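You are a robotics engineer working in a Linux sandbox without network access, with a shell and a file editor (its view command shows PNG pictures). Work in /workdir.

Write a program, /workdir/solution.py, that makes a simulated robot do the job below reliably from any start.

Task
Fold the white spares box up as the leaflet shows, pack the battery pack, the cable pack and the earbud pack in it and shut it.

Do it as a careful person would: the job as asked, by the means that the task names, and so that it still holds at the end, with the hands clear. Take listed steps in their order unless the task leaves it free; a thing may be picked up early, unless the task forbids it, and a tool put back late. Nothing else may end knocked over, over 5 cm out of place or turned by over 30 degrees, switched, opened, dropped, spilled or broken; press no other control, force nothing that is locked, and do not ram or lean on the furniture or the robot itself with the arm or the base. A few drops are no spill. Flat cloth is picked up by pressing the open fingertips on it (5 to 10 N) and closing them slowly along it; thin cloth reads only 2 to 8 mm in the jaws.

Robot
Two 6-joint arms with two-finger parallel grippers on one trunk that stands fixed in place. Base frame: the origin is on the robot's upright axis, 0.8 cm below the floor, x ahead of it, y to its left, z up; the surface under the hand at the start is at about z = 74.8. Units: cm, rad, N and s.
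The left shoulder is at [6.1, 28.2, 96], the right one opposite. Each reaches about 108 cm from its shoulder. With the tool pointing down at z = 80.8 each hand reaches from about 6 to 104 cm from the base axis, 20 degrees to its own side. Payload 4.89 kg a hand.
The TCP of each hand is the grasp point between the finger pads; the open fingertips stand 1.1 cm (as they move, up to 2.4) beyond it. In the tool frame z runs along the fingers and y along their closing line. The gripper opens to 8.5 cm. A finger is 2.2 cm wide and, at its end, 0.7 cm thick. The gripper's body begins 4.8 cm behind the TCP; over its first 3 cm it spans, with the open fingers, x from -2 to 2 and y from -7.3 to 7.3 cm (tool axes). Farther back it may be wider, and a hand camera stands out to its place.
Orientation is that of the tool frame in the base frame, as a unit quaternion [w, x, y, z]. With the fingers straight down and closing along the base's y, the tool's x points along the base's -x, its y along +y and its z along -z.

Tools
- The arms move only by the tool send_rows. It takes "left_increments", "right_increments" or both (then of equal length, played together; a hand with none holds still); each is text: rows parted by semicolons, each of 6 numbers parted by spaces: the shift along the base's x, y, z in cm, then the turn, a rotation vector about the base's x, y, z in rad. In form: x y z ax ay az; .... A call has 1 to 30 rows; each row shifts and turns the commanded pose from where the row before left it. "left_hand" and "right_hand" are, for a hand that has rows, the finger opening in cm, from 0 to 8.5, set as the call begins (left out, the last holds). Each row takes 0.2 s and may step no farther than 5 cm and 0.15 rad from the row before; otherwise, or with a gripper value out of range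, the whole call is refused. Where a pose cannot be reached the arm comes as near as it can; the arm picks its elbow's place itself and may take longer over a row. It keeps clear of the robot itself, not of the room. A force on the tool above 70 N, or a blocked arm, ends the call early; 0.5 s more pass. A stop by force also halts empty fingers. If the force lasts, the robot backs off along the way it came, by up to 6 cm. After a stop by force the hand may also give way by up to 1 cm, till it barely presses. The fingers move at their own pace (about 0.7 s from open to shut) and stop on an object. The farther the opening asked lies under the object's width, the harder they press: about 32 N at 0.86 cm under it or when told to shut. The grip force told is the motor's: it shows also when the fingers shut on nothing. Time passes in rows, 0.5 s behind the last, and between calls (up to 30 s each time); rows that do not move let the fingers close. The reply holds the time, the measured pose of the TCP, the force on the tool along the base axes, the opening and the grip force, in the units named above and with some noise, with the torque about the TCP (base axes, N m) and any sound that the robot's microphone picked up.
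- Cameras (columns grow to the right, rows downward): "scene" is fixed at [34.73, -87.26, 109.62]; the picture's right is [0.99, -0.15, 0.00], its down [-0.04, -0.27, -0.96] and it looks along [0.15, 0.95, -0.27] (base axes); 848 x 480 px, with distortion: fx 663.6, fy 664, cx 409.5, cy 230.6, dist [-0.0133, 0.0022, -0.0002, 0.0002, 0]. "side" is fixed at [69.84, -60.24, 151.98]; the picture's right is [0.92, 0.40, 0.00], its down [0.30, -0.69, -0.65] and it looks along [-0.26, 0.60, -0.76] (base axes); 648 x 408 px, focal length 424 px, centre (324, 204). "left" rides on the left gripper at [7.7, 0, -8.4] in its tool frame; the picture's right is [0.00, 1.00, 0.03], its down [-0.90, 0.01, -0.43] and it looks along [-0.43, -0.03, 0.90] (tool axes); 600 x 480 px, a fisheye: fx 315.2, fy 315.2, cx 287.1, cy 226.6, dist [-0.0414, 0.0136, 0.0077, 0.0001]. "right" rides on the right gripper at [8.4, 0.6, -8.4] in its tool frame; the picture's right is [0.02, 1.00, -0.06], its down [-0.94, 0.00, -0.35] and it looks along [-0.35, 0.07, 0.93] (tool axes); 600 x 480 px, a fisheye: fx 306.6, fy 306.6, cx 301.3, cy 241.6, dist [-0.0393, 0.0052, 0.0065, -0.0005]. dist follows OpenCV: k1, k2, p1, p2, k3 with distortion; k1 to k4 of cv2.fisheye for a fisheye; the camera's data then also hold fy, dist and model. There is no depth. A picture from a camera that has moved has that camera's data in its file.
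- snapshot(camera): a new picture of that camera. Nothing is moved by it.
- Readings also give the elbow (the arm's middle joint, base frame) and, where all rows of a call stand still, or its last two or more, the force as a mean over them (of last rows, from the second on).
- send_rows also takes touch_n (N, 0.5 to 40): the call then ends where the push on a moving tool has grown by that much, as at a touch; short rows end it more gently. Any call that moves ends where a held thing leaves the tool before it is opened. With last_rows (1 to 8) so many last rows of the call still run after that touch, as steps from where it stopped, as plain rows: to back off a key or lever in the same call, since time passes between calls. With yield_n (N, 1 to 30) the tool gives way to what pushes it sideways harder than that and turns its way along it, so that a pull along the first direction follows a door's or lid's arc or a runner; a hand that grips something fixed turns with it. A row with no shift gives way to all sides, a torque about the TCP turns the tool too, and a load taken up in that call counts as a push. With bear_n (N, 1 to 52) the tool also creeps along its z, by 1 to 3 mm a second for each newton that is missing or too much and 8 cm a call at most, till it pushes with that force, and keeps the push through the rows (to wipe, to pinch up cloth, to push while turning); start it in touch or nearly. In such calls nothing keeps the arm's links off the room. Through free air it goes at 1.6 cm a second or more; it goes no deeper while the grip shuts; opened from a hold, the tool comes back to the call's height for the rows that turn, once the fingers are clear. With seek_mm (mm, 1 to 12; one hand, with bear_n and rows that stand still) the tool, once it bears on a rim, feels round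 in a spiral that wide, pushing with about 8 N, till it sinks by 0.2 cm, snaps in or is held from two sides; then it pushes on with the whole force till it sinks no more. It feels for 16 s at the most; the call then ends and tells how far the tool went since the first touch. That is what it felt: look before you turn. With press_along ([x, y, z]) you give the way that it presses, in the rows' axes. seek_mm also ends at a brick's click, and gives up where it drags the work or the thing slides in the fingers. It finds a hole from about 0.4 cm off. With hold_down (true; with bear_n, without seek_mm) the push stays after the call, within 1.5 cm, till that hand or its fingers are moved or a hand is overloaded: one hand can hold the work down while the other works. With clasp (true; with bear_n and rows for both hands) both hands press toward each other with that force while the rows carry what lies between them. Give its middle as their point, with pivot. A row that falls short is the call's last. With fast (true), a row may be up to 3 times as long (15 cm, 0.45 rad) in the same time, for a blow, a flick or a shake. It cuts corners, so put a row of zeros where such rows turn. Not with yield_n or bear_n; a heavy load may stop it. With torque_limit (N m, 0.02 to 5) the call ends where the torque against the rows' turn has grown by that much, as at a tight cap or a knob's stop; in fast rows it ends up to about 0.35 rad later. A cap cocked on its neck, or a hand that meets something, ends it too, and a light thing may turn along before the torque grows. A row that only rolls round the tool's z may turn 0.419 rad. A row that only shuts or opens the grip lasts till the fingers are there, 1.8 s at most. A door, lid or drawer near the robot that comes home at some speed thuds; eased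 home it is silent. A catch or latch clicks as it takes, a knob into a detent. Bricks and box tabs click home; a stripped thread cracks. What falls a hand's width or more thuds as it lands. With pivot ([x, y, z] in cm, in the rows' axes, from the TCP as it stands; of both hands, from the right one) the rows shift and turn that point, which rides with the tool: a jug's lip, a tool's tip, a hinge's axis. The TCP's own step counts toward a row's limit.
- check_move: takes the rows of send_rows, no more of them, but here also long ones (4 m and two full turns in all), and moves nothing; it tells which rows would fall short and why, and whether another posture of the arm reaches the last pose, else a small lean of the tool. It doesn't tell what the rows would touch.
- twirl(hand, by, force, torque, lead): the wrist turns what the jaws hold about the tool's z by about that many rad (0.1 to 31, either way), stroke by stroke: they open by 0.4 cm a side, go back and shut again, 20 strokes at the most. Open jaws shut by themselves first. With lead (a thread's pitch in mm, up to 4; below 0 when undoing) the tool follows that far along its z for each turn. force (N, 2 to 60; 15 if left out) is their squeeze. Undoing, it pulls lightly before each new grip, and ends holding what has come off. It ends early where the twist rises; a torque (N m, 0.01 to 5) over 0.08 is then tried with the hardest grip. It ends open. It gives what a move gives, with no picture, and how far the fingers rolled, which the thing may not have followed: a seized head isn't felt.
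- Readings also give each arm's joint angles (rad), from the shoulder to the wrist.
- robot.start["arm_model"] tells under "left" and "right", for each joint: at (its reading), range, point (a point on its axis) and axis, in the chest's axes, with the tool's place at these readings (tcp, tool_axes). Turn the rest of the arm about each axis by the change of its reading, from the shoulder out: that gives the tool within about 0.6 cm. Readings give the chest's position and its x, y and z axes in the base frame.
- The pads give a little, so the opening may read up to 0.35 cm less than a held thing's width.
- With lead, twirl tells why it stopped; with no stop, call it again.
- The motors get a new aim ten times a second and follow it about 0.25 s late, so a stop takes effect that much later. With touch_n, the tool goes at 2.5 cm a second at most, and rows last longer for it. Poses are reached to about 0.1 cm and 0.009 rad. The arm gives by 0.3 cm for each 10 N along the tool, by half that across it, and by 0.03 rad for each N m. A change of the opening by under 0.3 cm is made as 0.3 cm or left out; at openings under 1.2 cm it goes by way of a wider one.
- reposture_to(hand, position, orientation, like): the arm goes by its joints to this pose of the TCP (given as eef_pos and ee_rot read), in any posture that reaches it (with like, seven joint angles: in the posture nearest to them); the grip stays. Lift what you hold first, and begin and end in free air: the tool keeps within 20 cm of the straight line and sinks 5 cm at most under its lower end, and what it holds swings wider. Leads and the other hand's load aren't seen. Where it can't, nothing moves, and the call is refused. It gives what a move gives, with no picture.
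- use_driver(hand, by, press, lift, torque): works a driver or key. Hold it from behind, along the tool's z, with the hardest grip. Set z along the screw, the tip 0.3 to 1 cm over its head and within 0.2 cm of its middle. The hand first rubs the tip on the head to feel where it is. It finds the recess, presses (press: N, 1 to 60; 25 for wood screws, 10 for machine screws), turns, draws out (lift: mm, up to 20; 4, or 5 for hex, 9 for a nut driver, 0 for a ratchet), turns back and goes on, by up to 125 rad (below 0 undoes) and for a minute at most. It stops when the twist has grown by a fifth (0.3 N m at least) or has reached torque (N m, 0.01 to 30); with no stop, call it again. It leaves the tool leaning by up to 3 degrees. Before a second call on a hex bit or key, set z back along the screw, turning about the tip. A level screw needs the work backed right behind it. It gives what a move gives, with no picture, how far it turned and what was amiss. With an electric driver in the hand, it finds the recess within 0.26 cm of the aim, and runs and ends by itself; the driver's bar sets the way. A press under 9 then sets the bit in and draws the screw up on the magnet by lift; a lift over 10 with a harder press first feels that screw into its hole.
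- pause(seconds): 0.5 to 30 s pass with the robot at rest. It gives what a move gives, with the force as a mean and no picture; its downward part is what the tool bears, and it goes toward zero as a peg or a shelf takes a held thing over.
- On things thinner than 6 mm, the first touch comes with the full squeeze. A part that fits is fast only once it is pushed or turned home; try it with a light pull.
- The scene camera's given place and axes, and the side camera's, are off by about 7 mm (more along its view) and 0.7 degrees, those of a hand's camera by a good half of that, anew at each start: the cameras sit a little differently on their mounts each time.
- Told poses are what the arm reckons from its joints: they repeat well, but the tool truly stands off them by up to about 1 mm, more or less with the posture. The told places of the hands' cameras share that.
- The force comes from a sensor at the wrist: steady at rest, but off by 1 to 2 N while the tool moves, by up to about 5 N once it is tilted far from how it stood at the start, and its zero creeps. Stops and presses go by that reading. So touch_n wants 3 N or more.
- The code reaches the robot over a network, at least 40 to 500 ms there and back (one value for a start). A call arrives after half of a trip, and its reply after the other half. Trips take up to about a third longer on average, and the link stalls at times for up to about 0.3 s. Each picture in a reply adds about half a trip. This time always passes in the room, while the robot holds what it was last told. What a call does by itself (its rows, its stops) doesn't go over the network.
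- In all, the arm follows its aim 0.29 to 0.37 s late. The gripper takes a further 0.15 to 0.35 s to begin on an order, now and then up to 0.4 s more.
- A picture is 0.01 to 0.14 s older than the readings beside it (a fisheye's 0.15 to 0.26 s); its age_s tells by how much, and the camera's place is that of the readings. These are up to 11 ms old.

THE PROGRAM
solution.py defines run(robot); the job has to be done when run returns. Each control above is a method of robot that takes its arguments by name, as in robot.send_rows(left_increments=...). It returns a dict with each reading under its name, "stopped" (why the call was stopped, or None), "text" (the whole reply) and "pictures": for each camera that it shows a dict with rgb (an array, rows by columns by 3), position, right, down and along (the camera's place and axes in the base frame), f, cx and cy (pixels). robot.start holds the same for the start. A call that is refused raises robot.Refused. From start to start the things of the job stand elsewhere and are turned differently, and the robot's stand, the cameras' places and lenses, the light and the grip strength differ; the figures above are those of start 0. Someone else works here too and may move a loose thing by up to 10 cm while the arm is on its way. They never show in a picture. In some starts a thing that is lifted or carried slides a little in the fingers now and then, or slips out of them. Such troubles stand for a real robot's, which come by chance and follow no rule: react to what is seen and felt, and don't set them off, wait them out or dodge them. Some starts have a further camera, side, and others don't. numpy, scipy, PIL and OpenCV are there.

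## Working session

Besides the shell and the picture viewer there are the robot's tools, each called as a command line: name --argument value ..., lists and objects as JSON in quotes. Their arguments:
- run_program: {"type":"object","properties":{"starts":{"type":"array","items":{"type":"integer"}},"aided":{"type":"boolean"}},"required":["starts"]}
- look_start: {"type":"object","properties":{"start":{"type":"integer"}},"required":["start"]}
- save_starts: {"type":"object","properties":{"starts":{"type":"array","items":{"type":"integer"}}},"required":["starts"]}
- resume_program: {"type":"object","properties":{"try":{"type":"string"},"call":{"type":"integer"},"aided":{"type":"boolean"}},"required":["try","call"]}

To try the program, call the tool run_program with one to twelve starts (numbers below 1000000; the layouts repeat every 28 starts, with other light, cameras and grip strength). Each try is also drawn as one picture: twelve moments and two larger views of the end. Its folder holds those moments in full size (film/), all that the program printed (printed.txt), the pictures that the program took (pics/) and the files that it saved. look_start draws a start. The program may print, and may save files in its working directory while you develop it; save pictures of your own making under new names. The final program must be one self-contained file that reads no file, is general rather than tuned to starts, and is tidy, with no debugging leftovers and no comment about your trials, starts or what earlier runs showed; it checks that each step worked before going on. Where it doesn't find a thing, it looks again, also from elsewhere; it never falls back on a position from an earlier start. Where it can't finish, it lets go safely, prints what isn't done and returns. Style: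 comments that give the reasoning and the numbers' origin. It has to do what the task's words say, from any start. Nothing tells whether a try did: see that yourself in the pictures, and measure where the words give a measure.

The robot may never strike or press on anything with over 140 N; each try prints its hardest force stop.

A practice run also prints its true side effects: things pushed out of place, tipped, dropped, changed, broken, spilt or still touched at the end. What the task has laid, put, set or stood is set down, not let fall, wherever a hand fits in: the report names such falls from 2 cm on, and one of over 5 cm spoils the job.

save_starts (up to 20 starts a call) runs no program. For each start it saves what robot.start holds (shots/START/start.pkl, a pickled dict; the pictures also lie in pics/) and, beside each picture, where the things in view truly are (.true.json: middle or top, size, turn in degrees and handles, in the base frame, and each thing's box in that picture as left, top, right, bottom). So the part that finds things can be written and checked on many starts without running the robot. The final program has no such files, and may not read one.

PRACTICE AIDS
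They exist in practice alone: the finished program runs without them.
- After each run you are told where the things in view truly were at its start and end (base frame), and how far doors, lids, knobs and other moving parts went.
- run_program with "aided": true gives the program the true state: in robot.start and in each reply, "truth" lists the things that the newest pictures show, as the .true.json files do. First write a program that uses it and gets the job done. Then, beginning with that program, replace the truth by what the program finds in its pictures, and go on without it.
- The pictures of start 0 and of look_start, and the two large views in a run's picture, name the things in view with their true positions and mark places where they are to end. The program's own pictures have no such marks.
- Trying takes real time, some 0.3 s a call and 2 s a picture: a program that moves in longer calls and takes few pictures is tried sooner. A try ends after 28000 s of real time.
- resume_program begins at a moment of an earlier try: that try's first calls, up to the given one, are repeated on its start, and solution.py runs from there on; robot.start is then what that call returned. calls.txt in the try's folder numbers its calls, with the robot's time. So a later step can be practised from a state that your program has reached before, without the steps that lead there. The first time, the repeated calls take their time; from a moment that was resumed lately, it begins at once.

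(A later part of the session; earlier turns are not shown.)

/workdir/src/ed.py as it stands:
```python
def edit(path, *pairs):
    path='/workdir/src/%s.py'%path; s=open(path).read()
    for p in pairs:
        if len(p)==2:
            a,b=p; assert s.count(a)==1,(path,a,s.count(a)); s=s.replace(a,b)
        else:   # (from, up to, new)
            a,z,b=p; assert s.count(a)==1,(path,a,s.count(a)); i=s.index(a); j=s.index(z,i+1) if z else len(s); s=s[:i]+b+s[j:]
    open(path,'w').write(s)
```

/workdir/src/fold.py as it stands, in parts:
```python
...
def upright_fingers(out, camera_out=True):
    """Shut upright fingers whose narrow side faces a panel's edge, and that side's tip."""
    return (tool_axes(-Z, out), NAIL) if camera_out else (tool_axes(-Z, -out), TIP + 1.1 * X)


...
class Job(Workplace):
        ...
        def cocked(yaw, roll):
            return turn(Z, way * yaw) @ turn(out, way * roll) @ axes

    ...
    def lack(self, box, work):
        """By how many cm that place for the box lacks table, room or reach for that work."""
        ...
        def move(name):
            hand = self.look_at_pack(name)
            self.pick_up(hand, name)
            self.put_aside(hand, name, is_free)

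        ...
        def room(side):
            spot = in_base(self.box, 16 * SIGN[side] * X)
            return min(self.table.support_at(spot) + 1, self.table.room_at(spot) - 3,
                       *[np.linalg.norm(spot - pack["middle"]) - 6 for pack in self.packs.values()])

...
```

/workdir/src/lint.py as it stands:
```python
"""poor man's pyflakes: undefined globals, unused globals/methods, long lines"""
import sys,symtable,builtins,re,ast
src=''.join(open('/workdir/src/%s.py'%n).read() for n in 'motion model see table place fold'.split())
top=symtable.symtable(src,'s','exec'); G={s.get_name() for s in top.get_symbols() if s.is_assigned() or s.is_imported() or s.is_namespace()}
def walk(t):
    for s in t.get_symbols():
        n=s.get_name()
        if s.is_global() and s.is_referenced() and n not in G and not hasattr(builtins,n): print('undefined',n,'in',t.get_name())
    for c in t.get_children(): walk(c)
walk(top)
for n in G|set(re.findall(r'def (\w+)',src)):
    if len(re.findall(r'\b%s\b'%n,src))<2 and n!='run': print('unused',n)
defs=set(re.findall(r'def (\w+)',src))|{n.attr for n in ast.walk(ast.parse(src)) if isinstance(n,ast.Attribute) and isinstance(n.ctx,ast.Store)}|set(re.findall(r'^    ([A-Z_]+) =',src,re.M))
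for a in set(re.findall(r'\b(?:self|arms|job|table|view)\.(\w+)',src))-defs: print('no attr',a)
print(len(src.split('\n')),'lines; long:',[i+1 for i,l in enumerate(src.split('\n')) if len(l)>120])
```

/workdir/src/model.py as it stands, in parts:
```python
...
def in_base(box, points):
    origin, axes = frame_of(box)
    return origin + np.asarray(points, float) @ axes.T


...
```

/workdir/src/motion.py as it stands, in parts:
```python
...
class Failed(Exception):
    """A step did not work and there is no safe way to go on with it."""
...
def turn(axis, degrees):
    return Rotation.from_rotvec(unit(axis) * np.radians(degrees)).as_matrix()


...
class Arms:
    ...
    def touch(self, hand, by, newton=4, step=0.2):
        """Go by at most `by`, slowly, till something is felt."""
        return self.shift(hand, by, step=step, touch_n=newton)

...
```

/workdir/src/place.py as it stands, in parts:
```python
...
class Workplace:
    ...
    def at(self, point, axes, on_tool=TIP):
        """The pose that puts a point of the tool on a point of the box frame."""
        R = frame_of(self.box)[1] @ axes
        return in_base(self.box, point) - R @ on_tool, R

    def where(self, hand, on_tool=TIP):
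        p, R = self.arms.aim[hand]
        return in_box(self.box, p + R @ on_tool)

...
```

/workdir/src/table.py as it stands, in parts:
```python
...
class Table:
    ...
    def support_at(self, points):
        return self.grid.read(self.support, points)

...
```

run_program --starts '[16,20,26]' --aided true

```text
start 16: the program ran to its end; ended at 691 s after 354 calls; force stops 0; side effects: none; picture: runs/037_start16/film.png
truly, at the start (base frame, cm): white spares box middle [71.1, -1.9, 73.6], turned -69.0 degrees; battery pack middle [82.1, 28.5, 74.3], turned 164.0 degrees; white spares box inside top [71.3, -1.8, 73.8], turned -69.0 degrees; cable pack middle [83.8, -27.3, 74.3], turned -52.0 degrees; earbud pack middle [66.1, 24.1, 74.3], turned 52.0 degrees; white spares box right front ear middle [68.3, -16.0, 73.6], turned to 0.0 degrees (shut 90.0, open 0.0); white spares box inner wall middle [59.8, -6.3, 73.6], turned to -0.0 degrees (shut 90.0, open 0.0); white spares box wall top middle [61.9, -5.5, 73.6], turned to -0.0 degrees (shut 90.0, open 0.0); white spares box right side middle [75.5, -13.2, 73.6], turned to 0.0 degrees (shut 90.0, open 0.0); white spares box front wall middle [64.0, -4.7, 73.6], turned to -0.0 degrees (shut 90.0, open 0.0); white spares box left side middle [66.7, 9.4, 73.6], turned to 0.0 degrees (shut 90.0, open 0.0); white spares box left back ear middle [73.8, 12.1, 73.6], turned to 0.0 degrees (shut 90.0, open 0.0); white spares box right back ear middle [82.5, -10.4, 73.6], turned to 0.0 degrees (shut 90.0, open 0.0); white spares box left front ear middle [59.5, 6.6, 73.6], turned to 0.0 degrees (shut 90.0, open 0.0); white spares box left lid wing middle [81.0, 13.9, 73.6], turned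 to 0.0 degrees (shut 90.0, open 0.0); white spares box back wall middle [78.2, 0.9, 73.6], turned to -0.0 degrees (shut 90.0, open 0.0)
truly, at the end (base frame, cm): white spares box middle [66.7, -6.1, 73.6], turned -88.0 degrees; battery pack middle [82.1, 28.5, 74.3], turned 164.0 degrees; white spares box inside top [66.9, -6.1, 73.8], turned -88.0 degrees; cable pack middle [83.8, -27.3, 74.3], turned -52.0 degrees; earbud pack middle [66.1, 24.1, 74.3], turned 52.0 degrees; white spares box left back ear middle [71.9, 2.2, 75.8], turned to 87.7 degrees (shut 90.0, open 0.0); white spares box right side middle [67.0, -16.4, 75.6], turned to 84.3 degrees (shut 90.0, open 0.0); white spares box right back ear middle [72.4, -14.1, 75.8], turned to 87.8 degrees (shut 90.0, open 0.0); white spares box left side middle [66.5, 4.3, 75.6], turned to 83.5 degrees (shut 90.0, open 0.0); white spares box right front ear middle [61.2, -14.2, 75.8], turned to 79.7 degrees (shut 90.0, open 0.0); white spares box left front ear middle [60.8, 1.8, 75.8], turned to 80.2 degrees (shut 90.0, open 0.0); white spares box left lid wing middle [81.4, 5.4, 73.6], turned to 0.0 degrees (shut 90.0, open 0.0); white spares box right lid wing middle [82.0, -16.8, 73.6], turned to 0.0 degrees (shut 90.0, open 0.0); white spares box back wall middle [74.4, -5.9, 73.6], turned to 0.0 degrees (shut 90.0, open 0.0); white spares box lid middle [81.5, -5.7, 73.6], turned to -0.0 degrees (shut 90.0, open 0.0); white spares box front wall middle [59.1, -6.3, 73.6], turned to 0.0 degrees (shut 90.0, open 0.0)
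truly, parts that move: white spares box right front ear turns from 90 (shut) to 0 (open) degrees: 0 at the start, -78.5 to 155.5 on the way, 79.7 at the end; white spares box inner wall turns from 90 (shut) to 0 (open) degrees: -0 at the start, -3.1 to -0 on the way, -1.5 at the end; white spares box wall top turns from 90 (shut) to 0 (open) degrees: -0 at the start, -4.3 to -0 on the way, -1.5 at the end; white spares box right side turns from 90 (shut) to 0 (open) degrees: 0 at the start, 0 to 160.7 on the way, 84.3 at the end; white spares box front wall turns from 90 (shut) to 0 (open) degrees: -0 at the start, -0 to -0 on the way, 0 at the end; white spares box left side turns from 90 (shut) to 0 (open) degrees: 0 at the start, 0 to 161 on the way, 83.5 at the end; white spares box left back ear turns from 90 (shut) to 0 (open) degrees: 0 at the start, -78.9 to 170 on the way, 87.7 at the end; white spares box right back ear turns from 90 (shut) to 0 (open) degrees: 0 at the start, -78.5 to 169.9 on the way, 87.8 at the end
Trouble with the wall top: it would not lift
Trouble with the wall top: it would not lift
Trouble with the wall top: it would not lift
Trouble with the wall top: it would not lift
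FAILED the wall top would not stay folded

start 20: the program ran to its end; ended at 1095 s after 482 calls; force stops 0; side effects: none; picture: runs/037_start20/film.png
truly, at the start (base frame, cm): white spares box middle [46.1, -3.6, 73.8], turned 15.0 degrees; battery pack middle [49.2, 39.2, 74.4], turned 179.0 degrees; white spares box inside top [46.0, -3.5, 73.9], turned 15.0 degrees; cable pack middle [25.3, -27.7, 74.5], turned 89.0 degrees; earbud pack middle [26.0, 3.5, 74.5], turned 93.0 degrees; white spares box inner wall middle [49.1, -15.4, 73.8], turned to 0.0 degrees (shut 90.0, open 0.0); white spares box wall top middle [48.6, -13.2, 73.8], turned to -0.0 degrees (shut 90.0, open 0.0); white spares box front wall middle [48.0, -11.0, 73.8], turned to -0.0 degrees (shut 90.0, open 0.0); white spares box right front ear middle [59.7, -8.1, 73.8], turned to 0.0 degrees (shut 90.0, open 0.0); white spares box left front ear middle [36.3, -14.2, 73.8], turned to 0.0 degrees (shut 90.0, open 0.0); white spares box right side middle [57.8, -0.6, 73.8], turned to 0.0 degrees (shut 90.0, open 0.0); white spares box left side middle [34.3, -6.7, 73.8], turned to 0.0 degrees (shut 90.0, open 0.0); white spares box right lid wing middle [53.0, 13.6, 73.8], turned to 0.0 degrees (shut 90.0, open 0.0); white spares box back wall middle [44.1, 3.7, 73.8], turned to -0.0 degrees (shut 90.0, open 0.0); leaflet middle [77.8, 1.3, 86.9], turned -92.0 degrees; white spares box right back ear middle [55.8, 6.7, 73.8], turned to 0.0 degrees (shut 90.0, open 0.0)
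truly, at the end (base frame, cm): white spares box middle [41.1, 0.1, 73.8], turned -95.0 degrees; battery pack middle [41.8, 6.0, 74.7], turned 85.0 degrees; white spares box inside top [41.3, 0.1, 73.9], turned -95.0 degrees; cable pack middle [41.2, 0.7, 74.8], turned -94.0 degrees; earbud pack middle [40.6, -5.8, 74.8], turned 85.0 degrees; white spares box left lid wing middle [42.5, 9.6, 76.3], turned to 96.8 degrees (shut 90.0, open 0.0); white spares box right lid wing middle [40.7, -9.4, 76.3], turned to 96.9 degrees (shut 90.0, open 0.0); white spares box left side middle [42.1, 10.2, 75.7], turned to 90.8 degrees (shut 90.0, open 0.0); white spares box right back ear middle [45.7, -8.2, 75.7], turned to 89.3 degrees (shut 90.0, open 0.0); white spares box left back ear middle [47.2, 7.5, 75.7], turned to 89.3 degrees (shut 90.0, open 0.0); white spares box right side middle [40.2, -10.0, 75.7], turned to 90.7 degrees (shut 90.0, open 0.0); white spares box left front ear middle [36.5, 8.3, 75.7], turned to 89.5 degrees (shut 90.0, open 0.0); white spares box lid middle [41.8, 0.1, 77.7], turned to 93.1 degrees (shut 90.0, open 0.0); white spares box right front ear middle [35.1, -7.0, 75.7], turned to 89.5 degrees (shut 90.0, open 0.0); white spares box wall top middle [35.8, 0.6, 77.7], turned to 87.6 degrees (shut 90.0, open 0.0); white spares box back wall middle [46.9, -0.4, 75.7], turned to 86.7 degrees (shut 90.0, open 0.0)
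truly, parts that move: white spares box inner wall turns from 90 (shut) to 0 (open) degrees: 0 at the start, 0 to 108.7 on the way, 91.3 at the end; white spares box wall top turns from 90 (shut) to 0 (open) degrees: -0 at the start, -0 to 98.8 on the way, 87.6 at the end; white spares box front wall turns from 90 (shut) to 0 (open) degrees: -0 at the start, -0 to 90.9 on the way, 89.2 at the end; white spares box right front ear turns from 90 (shut) to 0 (open) degrees: 0 at the start, -78.9 to 156.7 on the way, 89.5 at the end; white spares box left front ear turns from 90 (shut) to 0 (open) degrees: 0 at the start, -78.9 to 158 on the way, 89.5 at the end; white spares box right side turns from 90 (shut) to 0 (open) degrees: 0 at the start, 0 to 161.1 on the way, 90.7 at the end; white spares box left side turns from 90 (shut) to 0 (open) degrees: 0 at the start, 0 to 161.3 on the way, 90.8 at the end; white spares box right lid wing turns from 90 (shut) to 0 (open) degrees: 0 at the start, 0 to 172 on the way, 96.9 at the end

start 26: the program ran to its end; ended at 1110 s after 558 calls; force stops 0; side effects: none; picture: runs/037_start26/film.png
truly, at the start (base frame, cm): white spares box middle [43.9, -13.3, 73.8], turned 27.0 degrees; battery pack middle [24.9, -27.4, 74.5], turned 94.0 degrees; white spares box inside top [43.9, -13.1, 73.9], turned 27.0 degrees; cable pack middle [38.7, 16.4, 74.5], turned 64.0 degrees; earbud pack middle [29.9, 12.1, 74.5], turned 69.0 degrees; leaflet middle [72.3, -0.5, 86.9], turned -88.0 degrees; white spares box right lid wing middle [47.1, 5.1, 73.8], turned to 0.0 degrees (shut 90.0, open 0.0); white spares box right back ear middle [51.3, -1.1, 73.8], turned to 0.0 degrees (shut 90.0, open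 0.0); white spares box right side middle [54.8, -7.8, 73.8], turned to 0.0 degrees (shut 90.0, open 0.0); white spares box inner wall middle [49.4, -24.1, 73.8], turned to 0.0 degrees (shut 90.0, open 0.0); white spares box wall top middle [48.4, -22.1, 73.8], turned to -0.0 degrees (shut 90.0, open 0.0); white spares box front wall middle [47.4, -20.1, 73.8], turned to -0.0 degrees (shut 90.0, open 0.0); white spares box left front ear middle [36.6, -25.7, 73.8], turned to 0.0 degrees (shut 90.0, open 0.0); white spares box right front ear middle [58.2, -14.8, 73.8], turned to 0.0 degrees (shut 90.0, open 0.0); white spares box lid middle [37.3, -0.2, 73.8], turned to -0.0 degrees (shut 90.0, open 0.0); white spares box lid flap middle [34.3, 5.8, 73.8], turned to 0.0 degrees (shut 90.0, open 0.0)
truly, at the end (base frame, cm): white spares box middle [34.3, 0.1, 73.8], turned -95.0 degrees; battery pack middle [34.2, 6.3, 74.8], turned -95.0 degrees; white spares box inside top [34.5, 0.1, 73.9], turned -95.0 degrees; cable pack middle [34.5, 0.5, 74.8], turned 86.0 degrees; earbud pack middle [33.9, -5.8, 74.8], turned 84.0 degrees; white spares box left lid wing middle [35.7, 9.6, 76.2], turned to 95.5 degrees (shut 90.0, open 0.0); white spares box right lid wing middle [33.9, -9.4, 76.2], turned to 96.1 degrees (shut 90.0, open 0.0); white spares box left side middle [35.3, 10.2, 75.8], turned to 90.5 degrees (shut 90.0, open 0.0); white spares box right back ear middle [38.9, -8.3, 75.7], turned to 89.3 degrees (shut 90.0, open 0.0); white spares box left back ear middle [40.4, 7.5, 75.7], turned to 89.3 degrees (shut 90.0, open 0.0); white spares box right side middle [33.4, -10.0, 75.8], turned to 90.5 degrees (shut 90.0, open 0.0); white spares box left front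 ear middle [29.7, 8.3, 75.7], turned to 89.5 degrees (shut 90.0, open 0.0); white spares box lid middle [35.1, 0.0, 77.6], turned to 94.1 degrees (shut 90.0, open 0.0); white spares box right front ear middle [28.3, -7.1, 75.7], turned to 89.5 degrees (shut 90.0, open 0.0); white spares box wall top middle [29.0, 0.6, 77.7], turned to 88.3 degrees (shut 90.0, open 0.0); white spares box back wall middle [40.1, -0.4, 75.8], turned to 86.8 degrees (shut 90.0, open 0.0)
truly, parts that move: white spares box right lid wing turns from 90 (shut) to 0 (open) degrees: 0 at the start, 0 to 172 on the way, 96.1 at the end; white spares box right back ear turns from 90 (shut) to 0 (open) degrees: 0 at the start, -78.9 to 169.6 on the way, 89.3 at the end; white spares box right side turns from 90 (shut) to 0 (open) degrees: 0 at the start, 0 to 161.2 on the way, 90.5 at the end; white spares box inner wall turns from 90 (shut) to 0 (open) degrees: 0 at the start, 0 to 108.9 on the way, 90.7 at the end; white spares box wall top turns from 90 (shut) to 0 (open) degrees: -0 at the start, -0 to 98.4 on the way, 88.3 at the end; white spares box front wall turns from 90 (shut) to 0 (open) degrees: -0 at the start, -0 to 91.1 on the way, 89.2 at the end; white spares box left front ear turns from 90 (shut) to 0 (open) degrees: 0 at the start, -78.9 to 158 on the way, 89.5 at the end; white spares box right front ear turns from 90 (shut) to 0 (open) degrees: 0 at the start, -78.9 to 156.1 on the way, 89.5 at the end
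Trouble with the earbud pack: it was not taken, or has slipped out
```

```bash
cd /workdir && grep -E "goal|^==|look " runs/037_start16/log.txt | cut -c1-140; ./ll runs/037_start16/log.txt 3 | head -40; echo; ./ll runs/036_start16/log.txt 3 3 | head -22; grep goal runs/036_start16/log.txt
```

```text
== 0 survey done, call 18, 31 s
20 goal front 68,-6/-88 lack 0.0  
25 look 0.99  err -0.1,0.0,0.1/0.3  
50 look 0.96 rs~88 err -0.1,-0.1,0.1/0.3  
63 look 0.94  err -0.1,-0.1,0.1/-0.2  
91 look 0.93 ls~90 err -0.1,-0.2,0.1/-0.3  
== 1 raise_sides done, call 91, 178 s
114 look 0.93 lfe~102 lbe~88 err -0.1,-0.1,0.1/-0.4  
137 look 0.94 rfe~78 rbe~88 err -0.1,-0.1,0.1/-0.3  
== 2 fold_ears done, call 137, 302 s
189 look 0.95 wt~-1 err 0.0,-0.1,0.1/-0.4  
244 look 0.94 wt~-1 err 0.0,-0.1,0.1/-0.4  
299 look 0.94 wt~-1 err 0.0,-0.1,0.1/-0.4  
354 look 0.94 wt~-1 err -0.1,-0.1,0.1/-0.4  
140 press_on l(0.1,3.0,1.4) F(-1,-1,0)  
141 press_on l(0.0,3.0,0.6) F(0,-1,1)   t
142 press_on l(0.0,3.0,0.5) F(-3,-5,42)  
145 peel r(-0.1,-15.9,0.5) F(0,0,0)  
146 peel r(-0.1,-15.8,-0.6) F(0,0,1)  
147 peel r(-0.1,-15.9,-0.1) F(0,-1,0)  
148 press r(-0.1,-15.0,-0.2) F(0,-1,0)  
149 press r(-0.1,-14.9,-0.2) F(0,-5,1)  
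150 press r(-0.1,-14.8,-0.2) F(0,-8,1)  
151 press r(-0.1,-14.8,-0.2) F(0,-9,1)  
152 peel r(0.3,-14.3,0.1) F(0,0,0) iw=-2 
153 peel r(0.3,-14.3,0.6) F(0,0,0)  
154 peel r(0.0,-16.0,4.8) F(0,0,0)  
155 peel r(-0.1,-15.9,0.5) F(0,-1,0)  
156 peel r(0.0,-15.9,-0.6) F(0,-1,1)  
157 peel r(0.0,-15.8,-0.2) F(0,0,0)  
158 press r(-0.1,-15.0,-0.2) F(0,0,0)  
159 press r(-0.1,-14.8,-0.2) F(1,-3,0) wt=-2 
160 press r(-0.1,-14.5,-0.2) F(0,-2,1)  
161 press r(-0.1,-14.3,-0.2) F(0,-2,1)  
162 press r(0.0,-14.1,-0.2) F(0,-1,1)  
163 press r(0.0,-13.8,-0.2) F(0,-2,1)  
164 press r(0.0,-13.6,-0.2) F(0,-2,1) wt=-4 
165 peel r(0.3,-13.5,0.0) F(0,0,0) wt=-2 
166 peel r(0.3,-13.4,0.5) F(0,-1,0)  
167 peel r(0.0,-16.0,4.8) F(0,-1,0)  
168 peel r(0.0,-16.0,0.4) F(0,0,0)  
169 peel r(0.0,-16.0,-0.7) F(0,0,0)  
170 peel r(0.0,-16.0,-0.2) F(0,0,0)  
171 press r(0.0,-15.1,-0.2) F(0,-1,0)  
172 press r(0.0,-14.8,-0.2) F(0,-1,0)  
173 press r(0.0,-14.8,-0.3) F(0,-6,1)  
174 press r(-0.1,-14.4,-0.2) F(0,-1,1)  
175 press r(0.0,-14.2,-0.2) F(0,-1,1)  
176 press r(0.0,-13.9,-0.2) F(0,-1,1) wt=-4 
177 press r(0.1,-13.7,-0.2) F(0,-1,1)  
178 peel r(0.4,-13.5,0.0) F(0,0,1) wt=-2 
179 peel r(0.4,-13.5,0.5) F(0,-1,0)  
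180 peel r(0.1,-16.0,4.7) F(0,-1,0)  
PRINT Trouble with the wall top: it would not lift

141 press_on l(0.0,2.9,1.5) F(-1,-1,1)  
142 press_on l(-0.1,2.9,0.6) F(-1,0,2)   t
143 press_on l(-0.1,2.9,0.5) F(-2,-5,43)  
147 peel r(-0.2,-15.6,0.5) F(0,0,0)  
148 peel r(-0.2,-15.7,-0.6) F(0,-1,0)  
149 peel r(-0.1,-15.7,-0.1) F(0,0,0)  
150 press r(-0.1,-14.9,-0.2) F(-1,-3,1)  
151 press r(-0.1,-14.9,-0.2) F(-2,-8,1)  
152 press r(-0.1,-14.9,-0.3) F(-1,-11,1)  
153 peel r(0.3,-14.8,-0.1) F(1,-12,0)  
154 press r(0.1,-14.7,0.0) F(0,-12,0) fw=2 
155 press r(0.1,-14.7,0.0) F(1,-14,1)  
156 peel r(0.1,-12.4,3.6) F(-1,-8,5) iw=14 wt=49 
157 curl_strip r(0.1,-9.5,3.6) F(-2,-5,1) iw=10 wt=89 fw=10 
158 curl_strip r(0.1,-13.5,3.9) F(0,0,0) iw=1 wt=44 fw=1 
159 look_from l(-0.1,2.6,0.6) F(-2,-1,1) box=0.1,-0.1,-0.1/-88/0 
166 look 0.89 wt~49 err 0.0,-0.1,0.1/-0.1  
170 press_on l(-4.9,1.0,1.4) F(-1,0,0)  
171 press_on l(-4.9,1.0,0.5) F(-1,0,1)   t
172 press_on l(-4.9,1.0,0.4) F(-4,-6,42)  
174 lead_wall_up r(3.0,-9.6,1.4) F(0,2,0) w0.32 iw=11 wt=74 fw=5 
175 lead_wall_up r(3.0,-7.4,4.3) F(1,4,-8) w0.28 rfe=82 iw=4 wt=44 rs=82 fw=57 ls=82 
23 goal [68, 0, -88] lack 0.0 10.8  
293 goal [63, -9, -88] lack 2.0 2.0  
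```

```bash
cd /workdir && grep -n -B14 -A22 "PRINT" runs/037_start26/log.txt | sed 's/O([^)]*) //' | cut -c1-150; grep -E "goal|^==|look " runs/037_start26/log.txt | cut -c1-120
```

```text
11-44 pick_up l(8.7,28.7,0.2) F(-2,1,3) w4.20 HELDc=0.0,0.1,1.7/0/0/g13 
12-45 pick_up l(8.7,28.8,4.9) F(-1,0,-1) w4.20  
13-46 put_aside l(11.8,36.6,4.9) F(-1,0,-1) w4.20  
14-47 set_down l(11.9,36.5,0.2) F(-1,-1,0) w4.20   t
15-48 set_down l(11.9,36.5,0.3) F(-1,-1,-1) w4.91 cab=11.9,36.6,0.7/37/0 
16-49 set_down l(11.8,36.6,5.3) F(-1,0,-1) w4.91  
17-54 look 1.00  err 0.0,0.1,0.0/-0.1  
18-73 pick_up l(-1.0,28.9,0.8) F(-2,0,0) w6.80 ear=6.8,32.9,0.7/44/0 
19-74 pick_up l(-1.0,28.9,0.4) F(-1,0,0) w5.12  
20-75 pick_up l(-1.0,28.9,0.3) F(-1,0,0) w4.73  
21-76 pick_up l(-1.0,28.9,0.2) F(-1,0,0) w4.40  
22-77 pick_up l(-1.0,28.9,0.2) F(-2,0,0) w4.00  
23-78 pick_up l(-1.0,28.9,0.1) F(-1,0,0) w3.60  
24-79 pick_up l(-1.0,28.9,4.8) F(-1,0,-1) w3.60  
25:PRINT Trouble with the earbud pack: it was not taken, or has slipped out
26-80 let_go l(-1.0,28.9,5.1) F(-1,0,-1) w5.00  
27-81 let_go l(-1.0,28.9,16.4) F(0,0,-1) w5.00  
28-82 let_go r(-9.4,-27.5,31.0) F(0,0,0) w8.52  
29-86 look 1.00  err 0.0,0.1,0.0/-0.1  
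30-93 pick_up l(6.9,32.9,0.4) F(-1,-1,1) w5.53  
31-94 pick_up l(6.9,32.9,0.3) F(-1,-1,0) w5.12  
32-95 pick_up l(6.9,32.9,0.3) F(-1,-1,0) w4.73  
33-96 pick_up l(6.9,32.9,0.3) F(-1,-1,0) w4.67 HELDe=0.0,0.1,1.7/-1/0/g10 
34-97 pick_up l(6.9,32.9,5.0) F(-1,0,-1) w4.64  
35-98 put_aside l(19.0,41.9,4.9) F(-1,-1,0) w4.64  
36-99 set_down l(19.1,41.9,0.3) F(0,-1,0) w4.64   t
37-100 set_down l(19.1,41.9,0.4) F(0,0,0) w5.36 ear=19.1,41.9,0.7/44/0 
38-101 set_down l(19.1,41.9,5.4) F(0,0,-1) w5.36  
39-106 look 1.00  err 0.0,0.1,0.0/-0.2  
40-119 press_on l(1.6,2.2,1.5) F(1,1,0)  
41-120 press_on l(1.6,2.3,0.7) F(0,0,1)   t
42-121 press_on l(1.6,2.3,0.7) F(2,6,41)  
43-124 peel r(-15.8,-2.2,0.5) F(0,0,0)  
44-125 peel r(-15.8,-2.1,-0.2) F(0,0,0)   t
45-126 peel r(-15.7,-2.2,-0.2) F(0,0,2)  
46-127 press r(-15.1,-2.1,-0.1) F(-5,1,1)  
47-128 press r(-15.1,-2.1,-0.1) F(-12,0,6)  
== 0 survey done, call 18, 30 s
25 goal front 39,0/-88 lack 4.0  
32 look 1.00  err 0.0,0.1,0.0/-0.2  
54 look 1.00  err 0.0,0.1,0.0/-0.1  
86 look 1.00  err 0.0,0.1,0.0/-0.1  
106 look 1.00  err 0.0,0.1,0.0/-0.2  
142 look 0.94 ls~90 err 0.0,0.1,0.0/0.3  
153 look 0.90  err -0.1,0.1,0.0/-0.4  
166 look 0.96  err 0.1,0.0,0.0/0.2  
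191 look 0.98 rs~90 err 0.0,0.0,0.0/0.2  
== 1 raise_sides done, call 191, 338 s
214 look 0.96 lfe~80 lbe~88 err 0.0,0.0,0.0/0.2  
237 look 0.95 rfe~78 rbe~90 err 0.0,0.0,0.0/0.2  
== 2 fold_ears done, call 237, 462 s
261 look 0.96 wt~44 err -0.1,0.0,0.0/0.4  
280 look 0.96 fw~41 err 0.0,0.0,0.0/-0.3  
== 3 raise_front done, call 280, 554 s
318 look 0.88 fw~86 err 0.0,0.1,0.0/0.6  
== 4 roll_inner_wall done, call 318, 627 s
320 goal leaves 35,0/-95 lack 0.0  
333 look 0.89  err 0.0,0.0,0.0/0.3  
355 look 0.97 f~41 err 0.0,-0.1,0.0/0.2  
== 5 fold_back_wall done, call 355, 710 s
381 look 0.97 llw~98 err 0.0,-0.1,0.0/0.2  
409 look 0.97 rlw~96 err 0.0,-0.1,0.0/0.2  
435 look 0.97 lf~44 err 0.0,-0.2,0.0/0.2  
447 look 0.87 bw~38 err 0.0,-0.2,0.0/-0.0  
== 6 fold_lid_leaves done, call 447, 891 s
449 goal lid 34,0/-95 lack 0.0  
478 look 0.85  err 0.0,-0.2,0.0/-0.1  
501 look 0.91  err 0.0,-0.2,0.0/-0.1  
525 look 0.91  err 0.0,-0.2,0.0/-0.0  
== 7 pack_all done, call 525, 1037 s
558 look 0.86 l~92 err 0.0,0.1,0.0/-0.3  
== 8 shut done, call 558, 1109 s
```

```bash
cd /workdir/src && python3 - <<'E'
from ed import edit
edit('fold',
('''        for _ in range(3):
            arms.move(hand, self.at(beside + 0.5 * Z, cocked(8, 0), nail))
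''','''        for slant in (15, 0, 15):
            axes, nail = upright_fingers(out, camera_out)
            arms.move(hand, self.at(beside + 0.5 * Z, cocked(8, 0), nail))
'''),
('''            else:       # past the table's edge
                arms.move(hand, self.at(beside - 0.15 * Z, cocked(8, 0), nail))
''','''            else:
                # Past the table's edge the card would duck away. With room, the tips slant under it.
                axes, nail = turn(np.cross(Z, out), slant) @ axes, nail - slant / 25 * Z
                arms.move(hand, self.at(beside - 0.2 * Z, cocked(8, 0), nail))
'''),
('''            return (10 * self.lack(box, work) + sum(self.lack(box, part) for part in later) + 3 * in_the_way
''','''            # The front strip's end is hard to lift where it lies right at the table's edge.
            at_edge = max(0, 2.5 - abs(self.table.support_at(in_base(box, -14 * Y)))) * (work == "front")
            return (10 * self.lack(box, work) + sum(self.lack(box, part) for part in later) + 3 * in_the_way + at_edge
'''))
edit('place',
('''        arms.touch(hand, -6 * Z, newton=5, step=0.5)
''','''        if arms.touch(hand, -6 * Z, newton=5, step=0.5) and self.where(hand, 0 * Z)[2] > self.PACK_TCP + 0.5:
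            raise Failed("a finger has come down on something")
'''))
E
cd ..; python3 src/lint.py; ./mk runs/037_start16/state2.pkl
```

```text
1444 lines; long: [913, 1042]
```

resume_program --try "037_start16" --call 137 --aided true

```text
start 16: the program ran to its end; ended at 1538 s after 613 calls; force stops 0; side effects: none; picture: runs/038_start16/film.png
truly, at the start (base frame, cm): white spares box middle [71.1, -1.9, 73.6], turned -69.0 degrees; battery pack middle [82.1, 28.5, 74.3], turned 164.0 degrees; white spares box inside top [71.3, -1.8, 73.8], turned -69.0 degrees; cable pack middle [83.8, -27.3, 74.3], turned -52.0 degrees; earbud pack middle [66.1, 24.1, 74.3], turned 52.0 degrees; white spares box right front ear middle [68.3, -16.0, 73.6], turned to 0.0 degrees (shut 90.0, open 0.0); white spares box inner wall middle [59.8, -6.3, 73.6], turned to -0.0 degrees (shut 90.0, open 0.0); white spares box wall top middle [61.9, -5.5, 73.6], turned to -0.0 degrees (shut 90.0, open 0.0); white spares box right side middle [75.5, -13.2, 73.6], turned to 0.0 degrees (shut 90.0, open 0.0); white spares box front wall middle [64.0, -4.7, 73.6], turned to -0.0 degrees (shut 90.0, open 0.0); white spares box left side middle [66.7, 9.4, 73.6], turned to 0.0 degrees (shut 90.0, open 0.0); white spares box left back ear middle [73.8, 12.1, 73.6], turned to 0.0 degrees (shut 90.0, open 0.0); white spares box right back ear middle [82.5, -10.4, 73.6], turned to 0.0 degrees (shut 90.0, open 0.0); white spares box left front ear middle [59.5, 6.6, 73.6], turned to 0.0 degrees (shut 90.0, open 0.0); white spares box left lid wing middle [81.0, 13.9, 73.6], turned to 0.0 degrees (shut 90.0, open 0.0); white spares box back wall middle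 [78.2, 0.9, 73.6], turned to -0.0 degrees (shut 90.0, open 0.0)
truly, at the end (base frame, cm): white spares box middle [65.6, -6.1, 73.6], turned -81.0 degrees; battery pack middle [64.7, 0.1, 74.6], turned 100.0 degrees; white spares box inside top [65.8, -6.1, 73.8], turned -81.0 degrees; cable pack middle [65.5, -6.1, 74.6], turned -81.0 degrees; earbud pack middle [66.7, -12.2, 74.6], turned 99.0 degrees; white spares box right lid wing middle [67.6, -15.5, 76.1], turned to 95.7 degrees (shut 90.0, open 0.0); white spares box right side middle [67.2, -16.1, 75.6], turned to 90.0 degrees (shut 90.0, open 0.0); white spares box left lid wing middle [64.6, 3.4, 76.1], turned to 95.7 degrees (shut 90.0, open 0.0); white spares box right back ear middle [72.2, -13.1, 75.6], turned to 89.3 degrees (shut 90.0, open 0.0); white spares box left back ear middle [69.6, 2.6, 75.6], turned to 89.3 degrees (shut 90.0, open 0.0); white spares box left side middle [64.0, 3.9, 75.6], turned to 90.1 degrees (shut 90.0, open 0.0); white spares box right front ear middle [61.6, -14.6, 75.6], turned to 89.5 degrees (shut 90.0, open 0.0); white spares box lid middle [66.3, -6.0, 77.5], turned to 93.5 degrees (shut 90.0, open 0.0); white spares box wall top middle [60.3, -7.0, 77.6], turned to 87.7 degrees (shut 90.0, open 0.0); white spares box left front ear middle [59.1, 0.7, 75.6], turned to 89.5 degrees (shut 90.0, open 0.0); white spares box back wall middle [71.3, -5.2, 75.6], turned to 86.8 degrees (shut 90.0, open 0.0)
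truly, parts that move: white spares box right front ear turns from 90 (shut) to 0 (open) degrees: 0 at the start, -78.5 to 155.5 on the way, 89.5 at the end; white spares box inner wall turns from 90 (shut) to 0 (open) degrees: -0 at the start, -0.8 to 108.5 on the way, 91.3 at the end; white spares box wall top turns from 90 (shut) to 0 (open) degrees: -0 at the start, -0.9 to 97.9 on the way, 87.7 at the end; white spares box right side turns from 90 (shut) to 0 (open) degrees: 0 at the start, 0 to 160.7 on the way, 90 at the end; white spares box front wall turns from 90 (shut) to 0 (open) degrees: -0 at the start, -0 to 91.4 on the way, 89.2 at the end; white spares box left side turns from 90 (shut) to 0 (open) degrees: 0 at the start, 0 to 161 on the way, 90.1 at the end; white spares box left back ear turns from 90 (shut) to 0 (open) degrees: 0 at the start, -78.9 to 170 on the way, 89.3 at the end; white spares box right back ear turns from 90 (shut) to 0 (open) degrees: 0 at the start, -78.5 to 169.9 on the way, 89.3 at the end
Trouble with the wall top: it would not lift
Trouble with the wall top: it would not lift
Trouble with the wall top: it would not lift
Trouble with the front wall: something is in the hand's way
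Trouble with the front wall: something is in the hand's way
Trouble with the front wall: something is in the hand's way
```

```bash
cd /workdir && ./ll runs/038_start16/log.txt 3 3 | head -22; echo ...; ./ll runs/038_start16/log.txt 3 3 | tail -64 | grep -v -E "let_go|press_on"
```

```text
138 travel l(0.0,3.0,10.0) F(-1,-1,1) rs=84 rbe=88 lbe=88 ls=84 rfe=80 lfe=80 box=0.1,0.1,-0.1/-88/0 bat=-34.3,15.4,0.6/72/0 cab=21.5,15.5,0.6/36/0 ea
140 press_on l(0.0,3.0,1.4) F(-1,-1,0)  
141 press_on l(0.0,3.0,0.6) F(-1,0,1)   t
142 press_on l(0.0,3.0,0.5) F(-3,-4,42)  
147 peel r(-0.1,-15.8,0.5) F(-1,-1,1)  
148 peel r(-0.1,-15.7,-0.7) F(0,-1,0)  
149 peel r(-0.1,-15.5,-1.1) F(0,0,1)  
150 press r(-0.2,-14.7,-1.1) F(0,-1,0)  
151 press r(-0.2,-14.7,-1.1) F(-1,-6,0)  
152 press r(-0.2,-14.6,-1.2) F(-1,-10,0)  
153 peel r(0.2,-14.5,-0.9) F(1,-12,1) fw=3 
154 press r(0.0,-14.4,-1.0) F(2,-13,1)  
155 peel r(0.0,-12.3,2.6) F(-1,-6,2) fw=26 wt=14 iw=12 
156 curl_strip r(0.0,-9.5,3.7) F(0,-5,5) rs=82 ls=82 rfe=83 lfe=83 fw=59 wt=10 iw=9 
157 curl_strip r(0.0,-13.5,4.0) F(0,0,0) rfe=80 lfe=80 fw=30 wt=2 iw=2 
158 look_from l(0.0,2.8,0.6) F(-1,1,4)  
159 travel r(-0.1,-13.6,14.9) F(0,0,0) fw=27 box=0.1,0.4,-0.1/-88/0 
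165 look 0.76 wt~31 err -0.1,-0.2,0.1/-0.5  
168 press_on l(0.0,2.9,1.4) F(-1,-1,1)  
169 press_on l(0.0,2.9,0.6) F(0,-1,2)   t
170 press_on l(0.0,2.9,0.5) F(-2,-4,41)  
175 peel r(-0.2,-15.8,0.5) F(0,0,1)  
...
282 look 0.77 wt~32 err 0.0,-0.2,0.1/0.1  
290 peel r(-0.1,-15.7,0.4) F(0,0,1)  
291 peel r(-0.1,-15.7,-0.7) F(0,0,1)  
292 peel r(-0.1,-15.5,-1.1) F(0,0,1)  
293 press r(-0.1,-14.7,-1.1) F(0,0,1)  
294 press r(0.0,-14.4,-1.2) F(0,0,1)  
295 press r(-0.1,-14.2,-1.1) F(0,0,1)  
296 press r(0.0,-13.9,-1.1) F(0,0,1)  
297 press r(0.0,-13.7,-1.2) F(0,0,1)  
298 press r(0.0,-13.4,-1.1) F(0,0,1)  
299 press r(-0.1,-13.2,-1.1) F(-1,-3,3)  
300 peel r(0.2,-13.0,-0.8) F(1,-2,2) fw=29 
301 peel r(0.2,-13.0,-0.4) F(0,0,1)  
302 peel r(0.0,-15.6,4.0) F(-1,0,1) fw=27 
303 peel r(-0.1,-15.8,0.4) F(0,0,1)  
304 peel r(-0.1,-15.8,-0.7) F(0,0,1)  
305 peel r(-0.1,-15.8,-0.3) F(0,-1,0)  
306 press r(-0.1,-14.9,-0.3) F(0,-1,1)  
307 press r(-0.1,-14.7,-0.3) F(0,-1,1)  
308 press r(-0.1,-14.4,-0.3) F(0,-1,1)  
309 press r(-0.1,-14.2,-0.2) F(0,-1,1)  
310 press r(-0.1,-14.1,-0.2) F(0,-8,4)  
311 press r(0.0,-14.1,-0.2) F(0,-8,4)  
312 press r(0.0,-14.1,-0.2) F(3,-13,6)  
313 peel r(0.4,-13.7,0.0) F(4,-8,5) fw=32 wt=3 
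314 press r(0.2,-13.6,0.0) F(1,-5,3)  
315 press r(0.1,-13.5,0.1) F(1,-10,6)  
316 press r(0.2,-13.4,0.2) F(3,-14,10) fw=34 
317 peel r(0.3,-11.2,3.4) F(0,-2,0) fw=51 iw=4 
318 peel r(0.3,-11.2,3.9) F(0,-2,0)  
319 peel r(0.1,-15.8,4.8) F(0,0,1) fw=27 wt=1 iw=1 
320 peel r(0.1,-15.8,0.4) F(0,-1,1)  
321 peel r(0.1,-15.8,-0.7) F(0,-1,1)  
322 peel r(0.1,-15.6,-1.2) F(0,0,2)  
323 press r(0.0,-14.8,-1.2) F(0,0,1)  
324 press r(0.0,-14.5,-1.2) F(0,0,1)  
325 press r(0.0,-14.2,-1.2) F(0,0,1)  
326 press r(0.1,-14.1,-1.2) F(0,0,1)  
327 press r(0.1,-13.8,-1.1) F(0,0,1)  
328 press r(0.2,-13.6,-1.1) F(0,0,1)  
329 press r(0.1,-13.3,-1.2) F(0,0,1)  
330 peel r(0.4,-13.2,-0.9) F(0,0,1)  
331 peel r(0.3,-13.2,-0.5) F(0,0,1)  
332 peel r(0.1,-15.8,3.9) F(0,0,1)  
PRINT Trouble with the wall top: it would not lift
341 look 0.76 wt~32 err 0.0,-0.2,0.1/0.4  
351 lead_wall_up r(3.0,-9.3,1.6) F(0,6,3) w0.40 fw=21 wt=48 iw=21 
352 lead_wall_up r(2.9,-7.2,4.6) F(-2,6,-14) w0.32 rfe=83 lfe=83 bw=3 fw=63 wt=27 iw=12 box=0.1,0.2,0.2/-88/3 
353 lead_wall_up r(2.9,-7.6,4.3) F(-2,8,-14) w0.32 fw=58 iw=14 
354 lead_wall_up r(2.9,-7.3,4.8) F(1,-1,0) w5.00 rfe=80 lfe=80 bw=0 fw=47 wt=24 iw=8 box=0.1,0.1,-0.1/-89/0 
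355 look_from l(-5.0,0.6,0.6) F(-1,0,-1) fw=45 box=0.0,0.4,-0.1/-88/0 
356 travel r(3.0,-7.4,15.5) F(0,-1,0) w5.00 fw=41 
362 look 0.88 fw~34 err 0.0,-0.1,0.1/0.4  
== 3 raise_front done, call 362, 720 s
```

```bash
cd /workdir && for f in runs/03[3-7]*/log.txt; do grep -B1 -m1 "curl_strip" $f | sed 's/O([^)]*) //' | cut -c1-90 | tr '\n' '|'; echo; done | grep .; ./ll runs/038_start16/log.txt 4 4 | grep -v -E "let_go|press_on"; grep -E "goal|^==|look " runs/038_start16/log.txt | tail -16 | cut -c1-120
```

```text
163 peel r(0.2,-12.8,3.5) F(2,-7,4) wt=46 iw=15 |164 curl_strip r(0.1,-9.6,3.6) F(3,-4,1) fw=8 wt=91 iw=10 |
162 peel r(0.1,-12.8,3.6) F(0,-8,3) iw=14 wt=45 |163 curl_strip r(0.0,-9.5,3.6) F(-1,-6,0) iw=10 wt=92 fw=10 |
156 peel r(0.1,-12.4,3.6) F(-1,-8,5) iw=14 wt=49 |157 curl_strip r(0.1,-9.5,3.6) F(-2,-5,1) iw=10 wt=89 fw=10 |
183 peel r(0.1,-12.7,3.5) F(0,-7,4) iw=15 wt=46 fw=2 |184 curl_strip r(0.1,-9.5,3.6) F(0,-4,1) iw=10 wt=91 fw=11 |
499 peel r(0.0,-12.6,3.5) F(-1,-8,4) iw=15 wt=48 |500 curl_strip r(0.0,-9.4,3.5) F(0,-5,0) iw=10 wt=92 fw=10 |
170 peel r(0.0,-12.8,3.5) F(2,-8,4) wt=45 iw=14 |171 curl_strip r(-0.1,-9.5,3.6) F(0,-5,0) fw=11 wt=90 iw=10 |
190 peel r(0.0,-12.8,3.5) F(1,-7,3) iw=14 wt=46 |191 curl_strip r(0.0,-9.6,3.6) F(1,-5,0) iw=10 wt=90 fw=11 |
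253 peel r(0.1,-12.7,3.5) F(0,-7,3) iw=14 wt=46 |254 curl_strip r(0.1,-9.5,3.6) F(-1,-5,0) iw=10 wt=90 fw=11 |
369 travel r(3.0,-11.7,4.7) F(0,-3,7) w4.36 fw=25 wt=39 iw=14  t
PRINT Trouble with the front wall: something is in the hand's way
379 look 0.88 fw~29 err -0.1,-0.1,0.1/-0.5  
386 travel r(3.0,-11.6,3.7) F(-1,0,2) w4.32 fw=34 wt=21 
387 pinch_front r(2.9,-5.0,4.5) F(0,-7,4) w4.52 rs=80 rfe=86 lfe=86 fw=74 wt=14 iw=4 
388 pinch_front r(2.8,-4.2,4.0) F(-1,-6,7) w4.44 rfe=88 lfe=88 fw=82 wt=17 
389 pinch_front r(2.9,-4.2,3.2) F(-1,-4,2) w4.16 fw=79  STOP stopped in row 4 (right hand): the held thing left the tool; the commanded pose is now th
390 pinch_front r(2.9,-4.1,3.2) F(-3,-4,1) w4.20  
391 pinch_front r(2.9,-4.1,2.8) F(-1,-5,3) w3.88 fw=81 
392 pinch_front r(3.0,-4.2,2.3) F(0,-5,3) w3.60 rfe=86 fw=77 
393 pinch_front r(3.0,-4.4,1.8) F(-1,-6,3) w3.12  
394 pinch_front r(3.0,-4.6,1.6) F(0,-3,0) w2.36 rfe=88 fw=82 
395 pinch_front r(3.0,-4.8,1.4) F(0,-4,1) w1.80 fw=86 
396 pinch_front r(3.0,-4.8,1.2) F(1,-6,13) w2.12 fw=84 
397 pinch_front r(3.0,-5.3,1.1) F(-1,-6,4) w0.32 rfe=90 lfe=90 fw=90 wt=3 iw=2 
400 travel l(-4.9,0.6,10.0) F(-1,0,-1) box=0.2,0.6,0.0/-88/0 
402 travel l(-5.3,-5.1,8.7) F(0,-1,2)   t
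PRINT Trouble with the front wall: something is in the hand's way
411 look 0.82 fw~37 err -0.1,-0.1,0.1/-0.3  
415 slide r(10.3,0.0,1.3) F(0,-1,1) w0.28 rs=90 rfe=87 
416 slide r(9.8,-1.8,1.4) F(0,0,1) w0.28 box=-0.2,-1.5,0.0/-88/0 
417 slide r(10.3,0.1,1.7) F(0,0,0) w4.48 rs=88 rfe=85 
422 look 0.81  err -0.1,-0.2,0.1/-0.1  
429 travel r(2.9,-11.7,4.5) F(0,0,4) w4.32 rfe=83 fw=44 wt=21 iw=9  t
PRINT Trouble with the front wall: something is in the hand's way
437 look 0.87 fw~39 err -0.1,-0.1,0.1/0.0  
447 pinch_front r(3.1,-4.9,4.4) F(-1,-3,4) w4.40 rs=86 rfe=90 lfe=93 fw=91 wt=30 iw=11 
448 pinch_front r(3.1,-4.2,4.2) F(-1,-3,7) w4.56 rfe=102 lfe=96 wt=44 iw=16 
449 pinch_front r(3.1,-4.0,3.5) F(0,-2,8) w4.24 rfe=104 lfe=100 wt=64 
450 pinch_front r(3.1,-4.0,3.3) F(1,-1,12) w4.00 ls=85 rfe=102 wt=70 iw=22 
451 pinch_front r(3.1,-4.0,2.7) F(0,-1,10) w3.64 rs=88 ls=88 rfe=98 lfe=98 wt=76 iw=38 
452 pinch_front r(3.1,-4.2,2.1) F(0,1,6) w3.08 rfe=92 lfe=92 fw=89 wt=91 iw=33 
453 pinch_front r(3.1,-4.4,1.8) F(-1,2,6) w2.48 rs=90 ls=90 rfe=89 lfe=89 wt=98 iw=42 
454 pinch_front r(3.1,-4.7,1.6) F(0,-2,2) w1.92 iw=58  STOP stopped in row 1 (right hand): the held thing left the tool; the commanded pose is now the
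455 pinch_front r(3.1,-4.7,1.6) F(3,2,5) w1.92  
456 pinch_front r(3.0,-4.6,0.9) F(1,2,8) w2.24  
457 pinch_front r(3.0,-4.9,0.9) F(-2,10,-3) w1.76 wt=81 iw=84 
459 pinch_front r(3.0,-4.9,0.5) F(0,1,3) w2.20 wt=83 iw=81 
460 pinch_front r(3.0,-5.2,0.5) F(0,0,-13) w0.92 wt=72 iw=108 
463 travel l(-4.9,0.7,10.0) F(-1,-1,-1) box=0.1,0.2,0.3/-88/1 
469 pinch_front r(3.1,-5.1,1.1) F(0,0,0) w6.00 wt=88 iw=91 heard: click, click
470 look_from l(-5.4,-5.3,5.0) F(-1,-1,-1)  
477 look 0.87 fw~87 err -0.1,-0.1,0.1/-0.3  
== 4 roll_inner_wall done, call 477, 960 s
511 look 0.84  err -0.1,-0.1,0.1/-0.1  
531 look 0.93 f~40 err 0.0,-0.2,-0.1/-0.1  
== 5 fold_back_wall done, call 531, 1085 s
557 look 0.93 llw~98 err 0.0,-0.2,-0.1/-0.2  
588 look 0.94 rlw~98 err 0.0,-0.2,-0.1/-0.1  
614 look 0.94 lf~48 err 0.0,-0.2,0.0/-0.4  
626 look 0.80 bw~38 err -0.1,-0.2,0.1/-0.3  
== 6 fold_lid_leaves done, call 626, 1276 s
628 goal lid 66,-6/-81 lack 0.0  
641 look 0.84  err -0.1,-0.2,0.1/-0.4  
666 look 0.83  err -0.1,-0.3,0.1/-0.4  
691 look 0.84  err -0.1,-0.2,0.1/-0.4  
715 look 0.83  err -0.1,-0.3,0.1/-0.4  
== 7 pack_all done, call 715, 1458 s
750 look 0.81 l~92 err -0.1,0.0,0.1/-0.1  
== 8 shut done, call 750, 1537 s
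```

```bash
cd /workdir/src && python3 - <<'E'
from ed import edit
edit('fold',
('''        for slant in (15, 0, 15):
            axes, nail = upright_fingers(out, camera_out)
''','''        for depth in (0.55, 0.2, 0.55):
'''),
('''                # Past the table's edge the card would duck away. With room, the tips slant under it.
                axes, nail = turn(np.cross(Z, out), slant) @ axes, nail - slant / 25 * Z
                arms.move(hand, self.at(beside - 0.2 * Z, cocked(8, 0), nail))
''','''                # Past the table's edge the card may duck away, so they go lower, if there is room.
                arms.move(hand, self.at(beside - depth * Z, cocked(8, 0), nail))
'''),
('''self.at(edge - depth * out + rise * Z, cocked(yaw, roll), nail)
                              for yaw, roll, depth, rise in (''','''self.at(edge - bite * out + rise * Z, cocked(yaw, roll), nail)
                              for yaw, roll, bite, rise in ('''))
E
cd ..; ./mk
```

```text
(no output)
```

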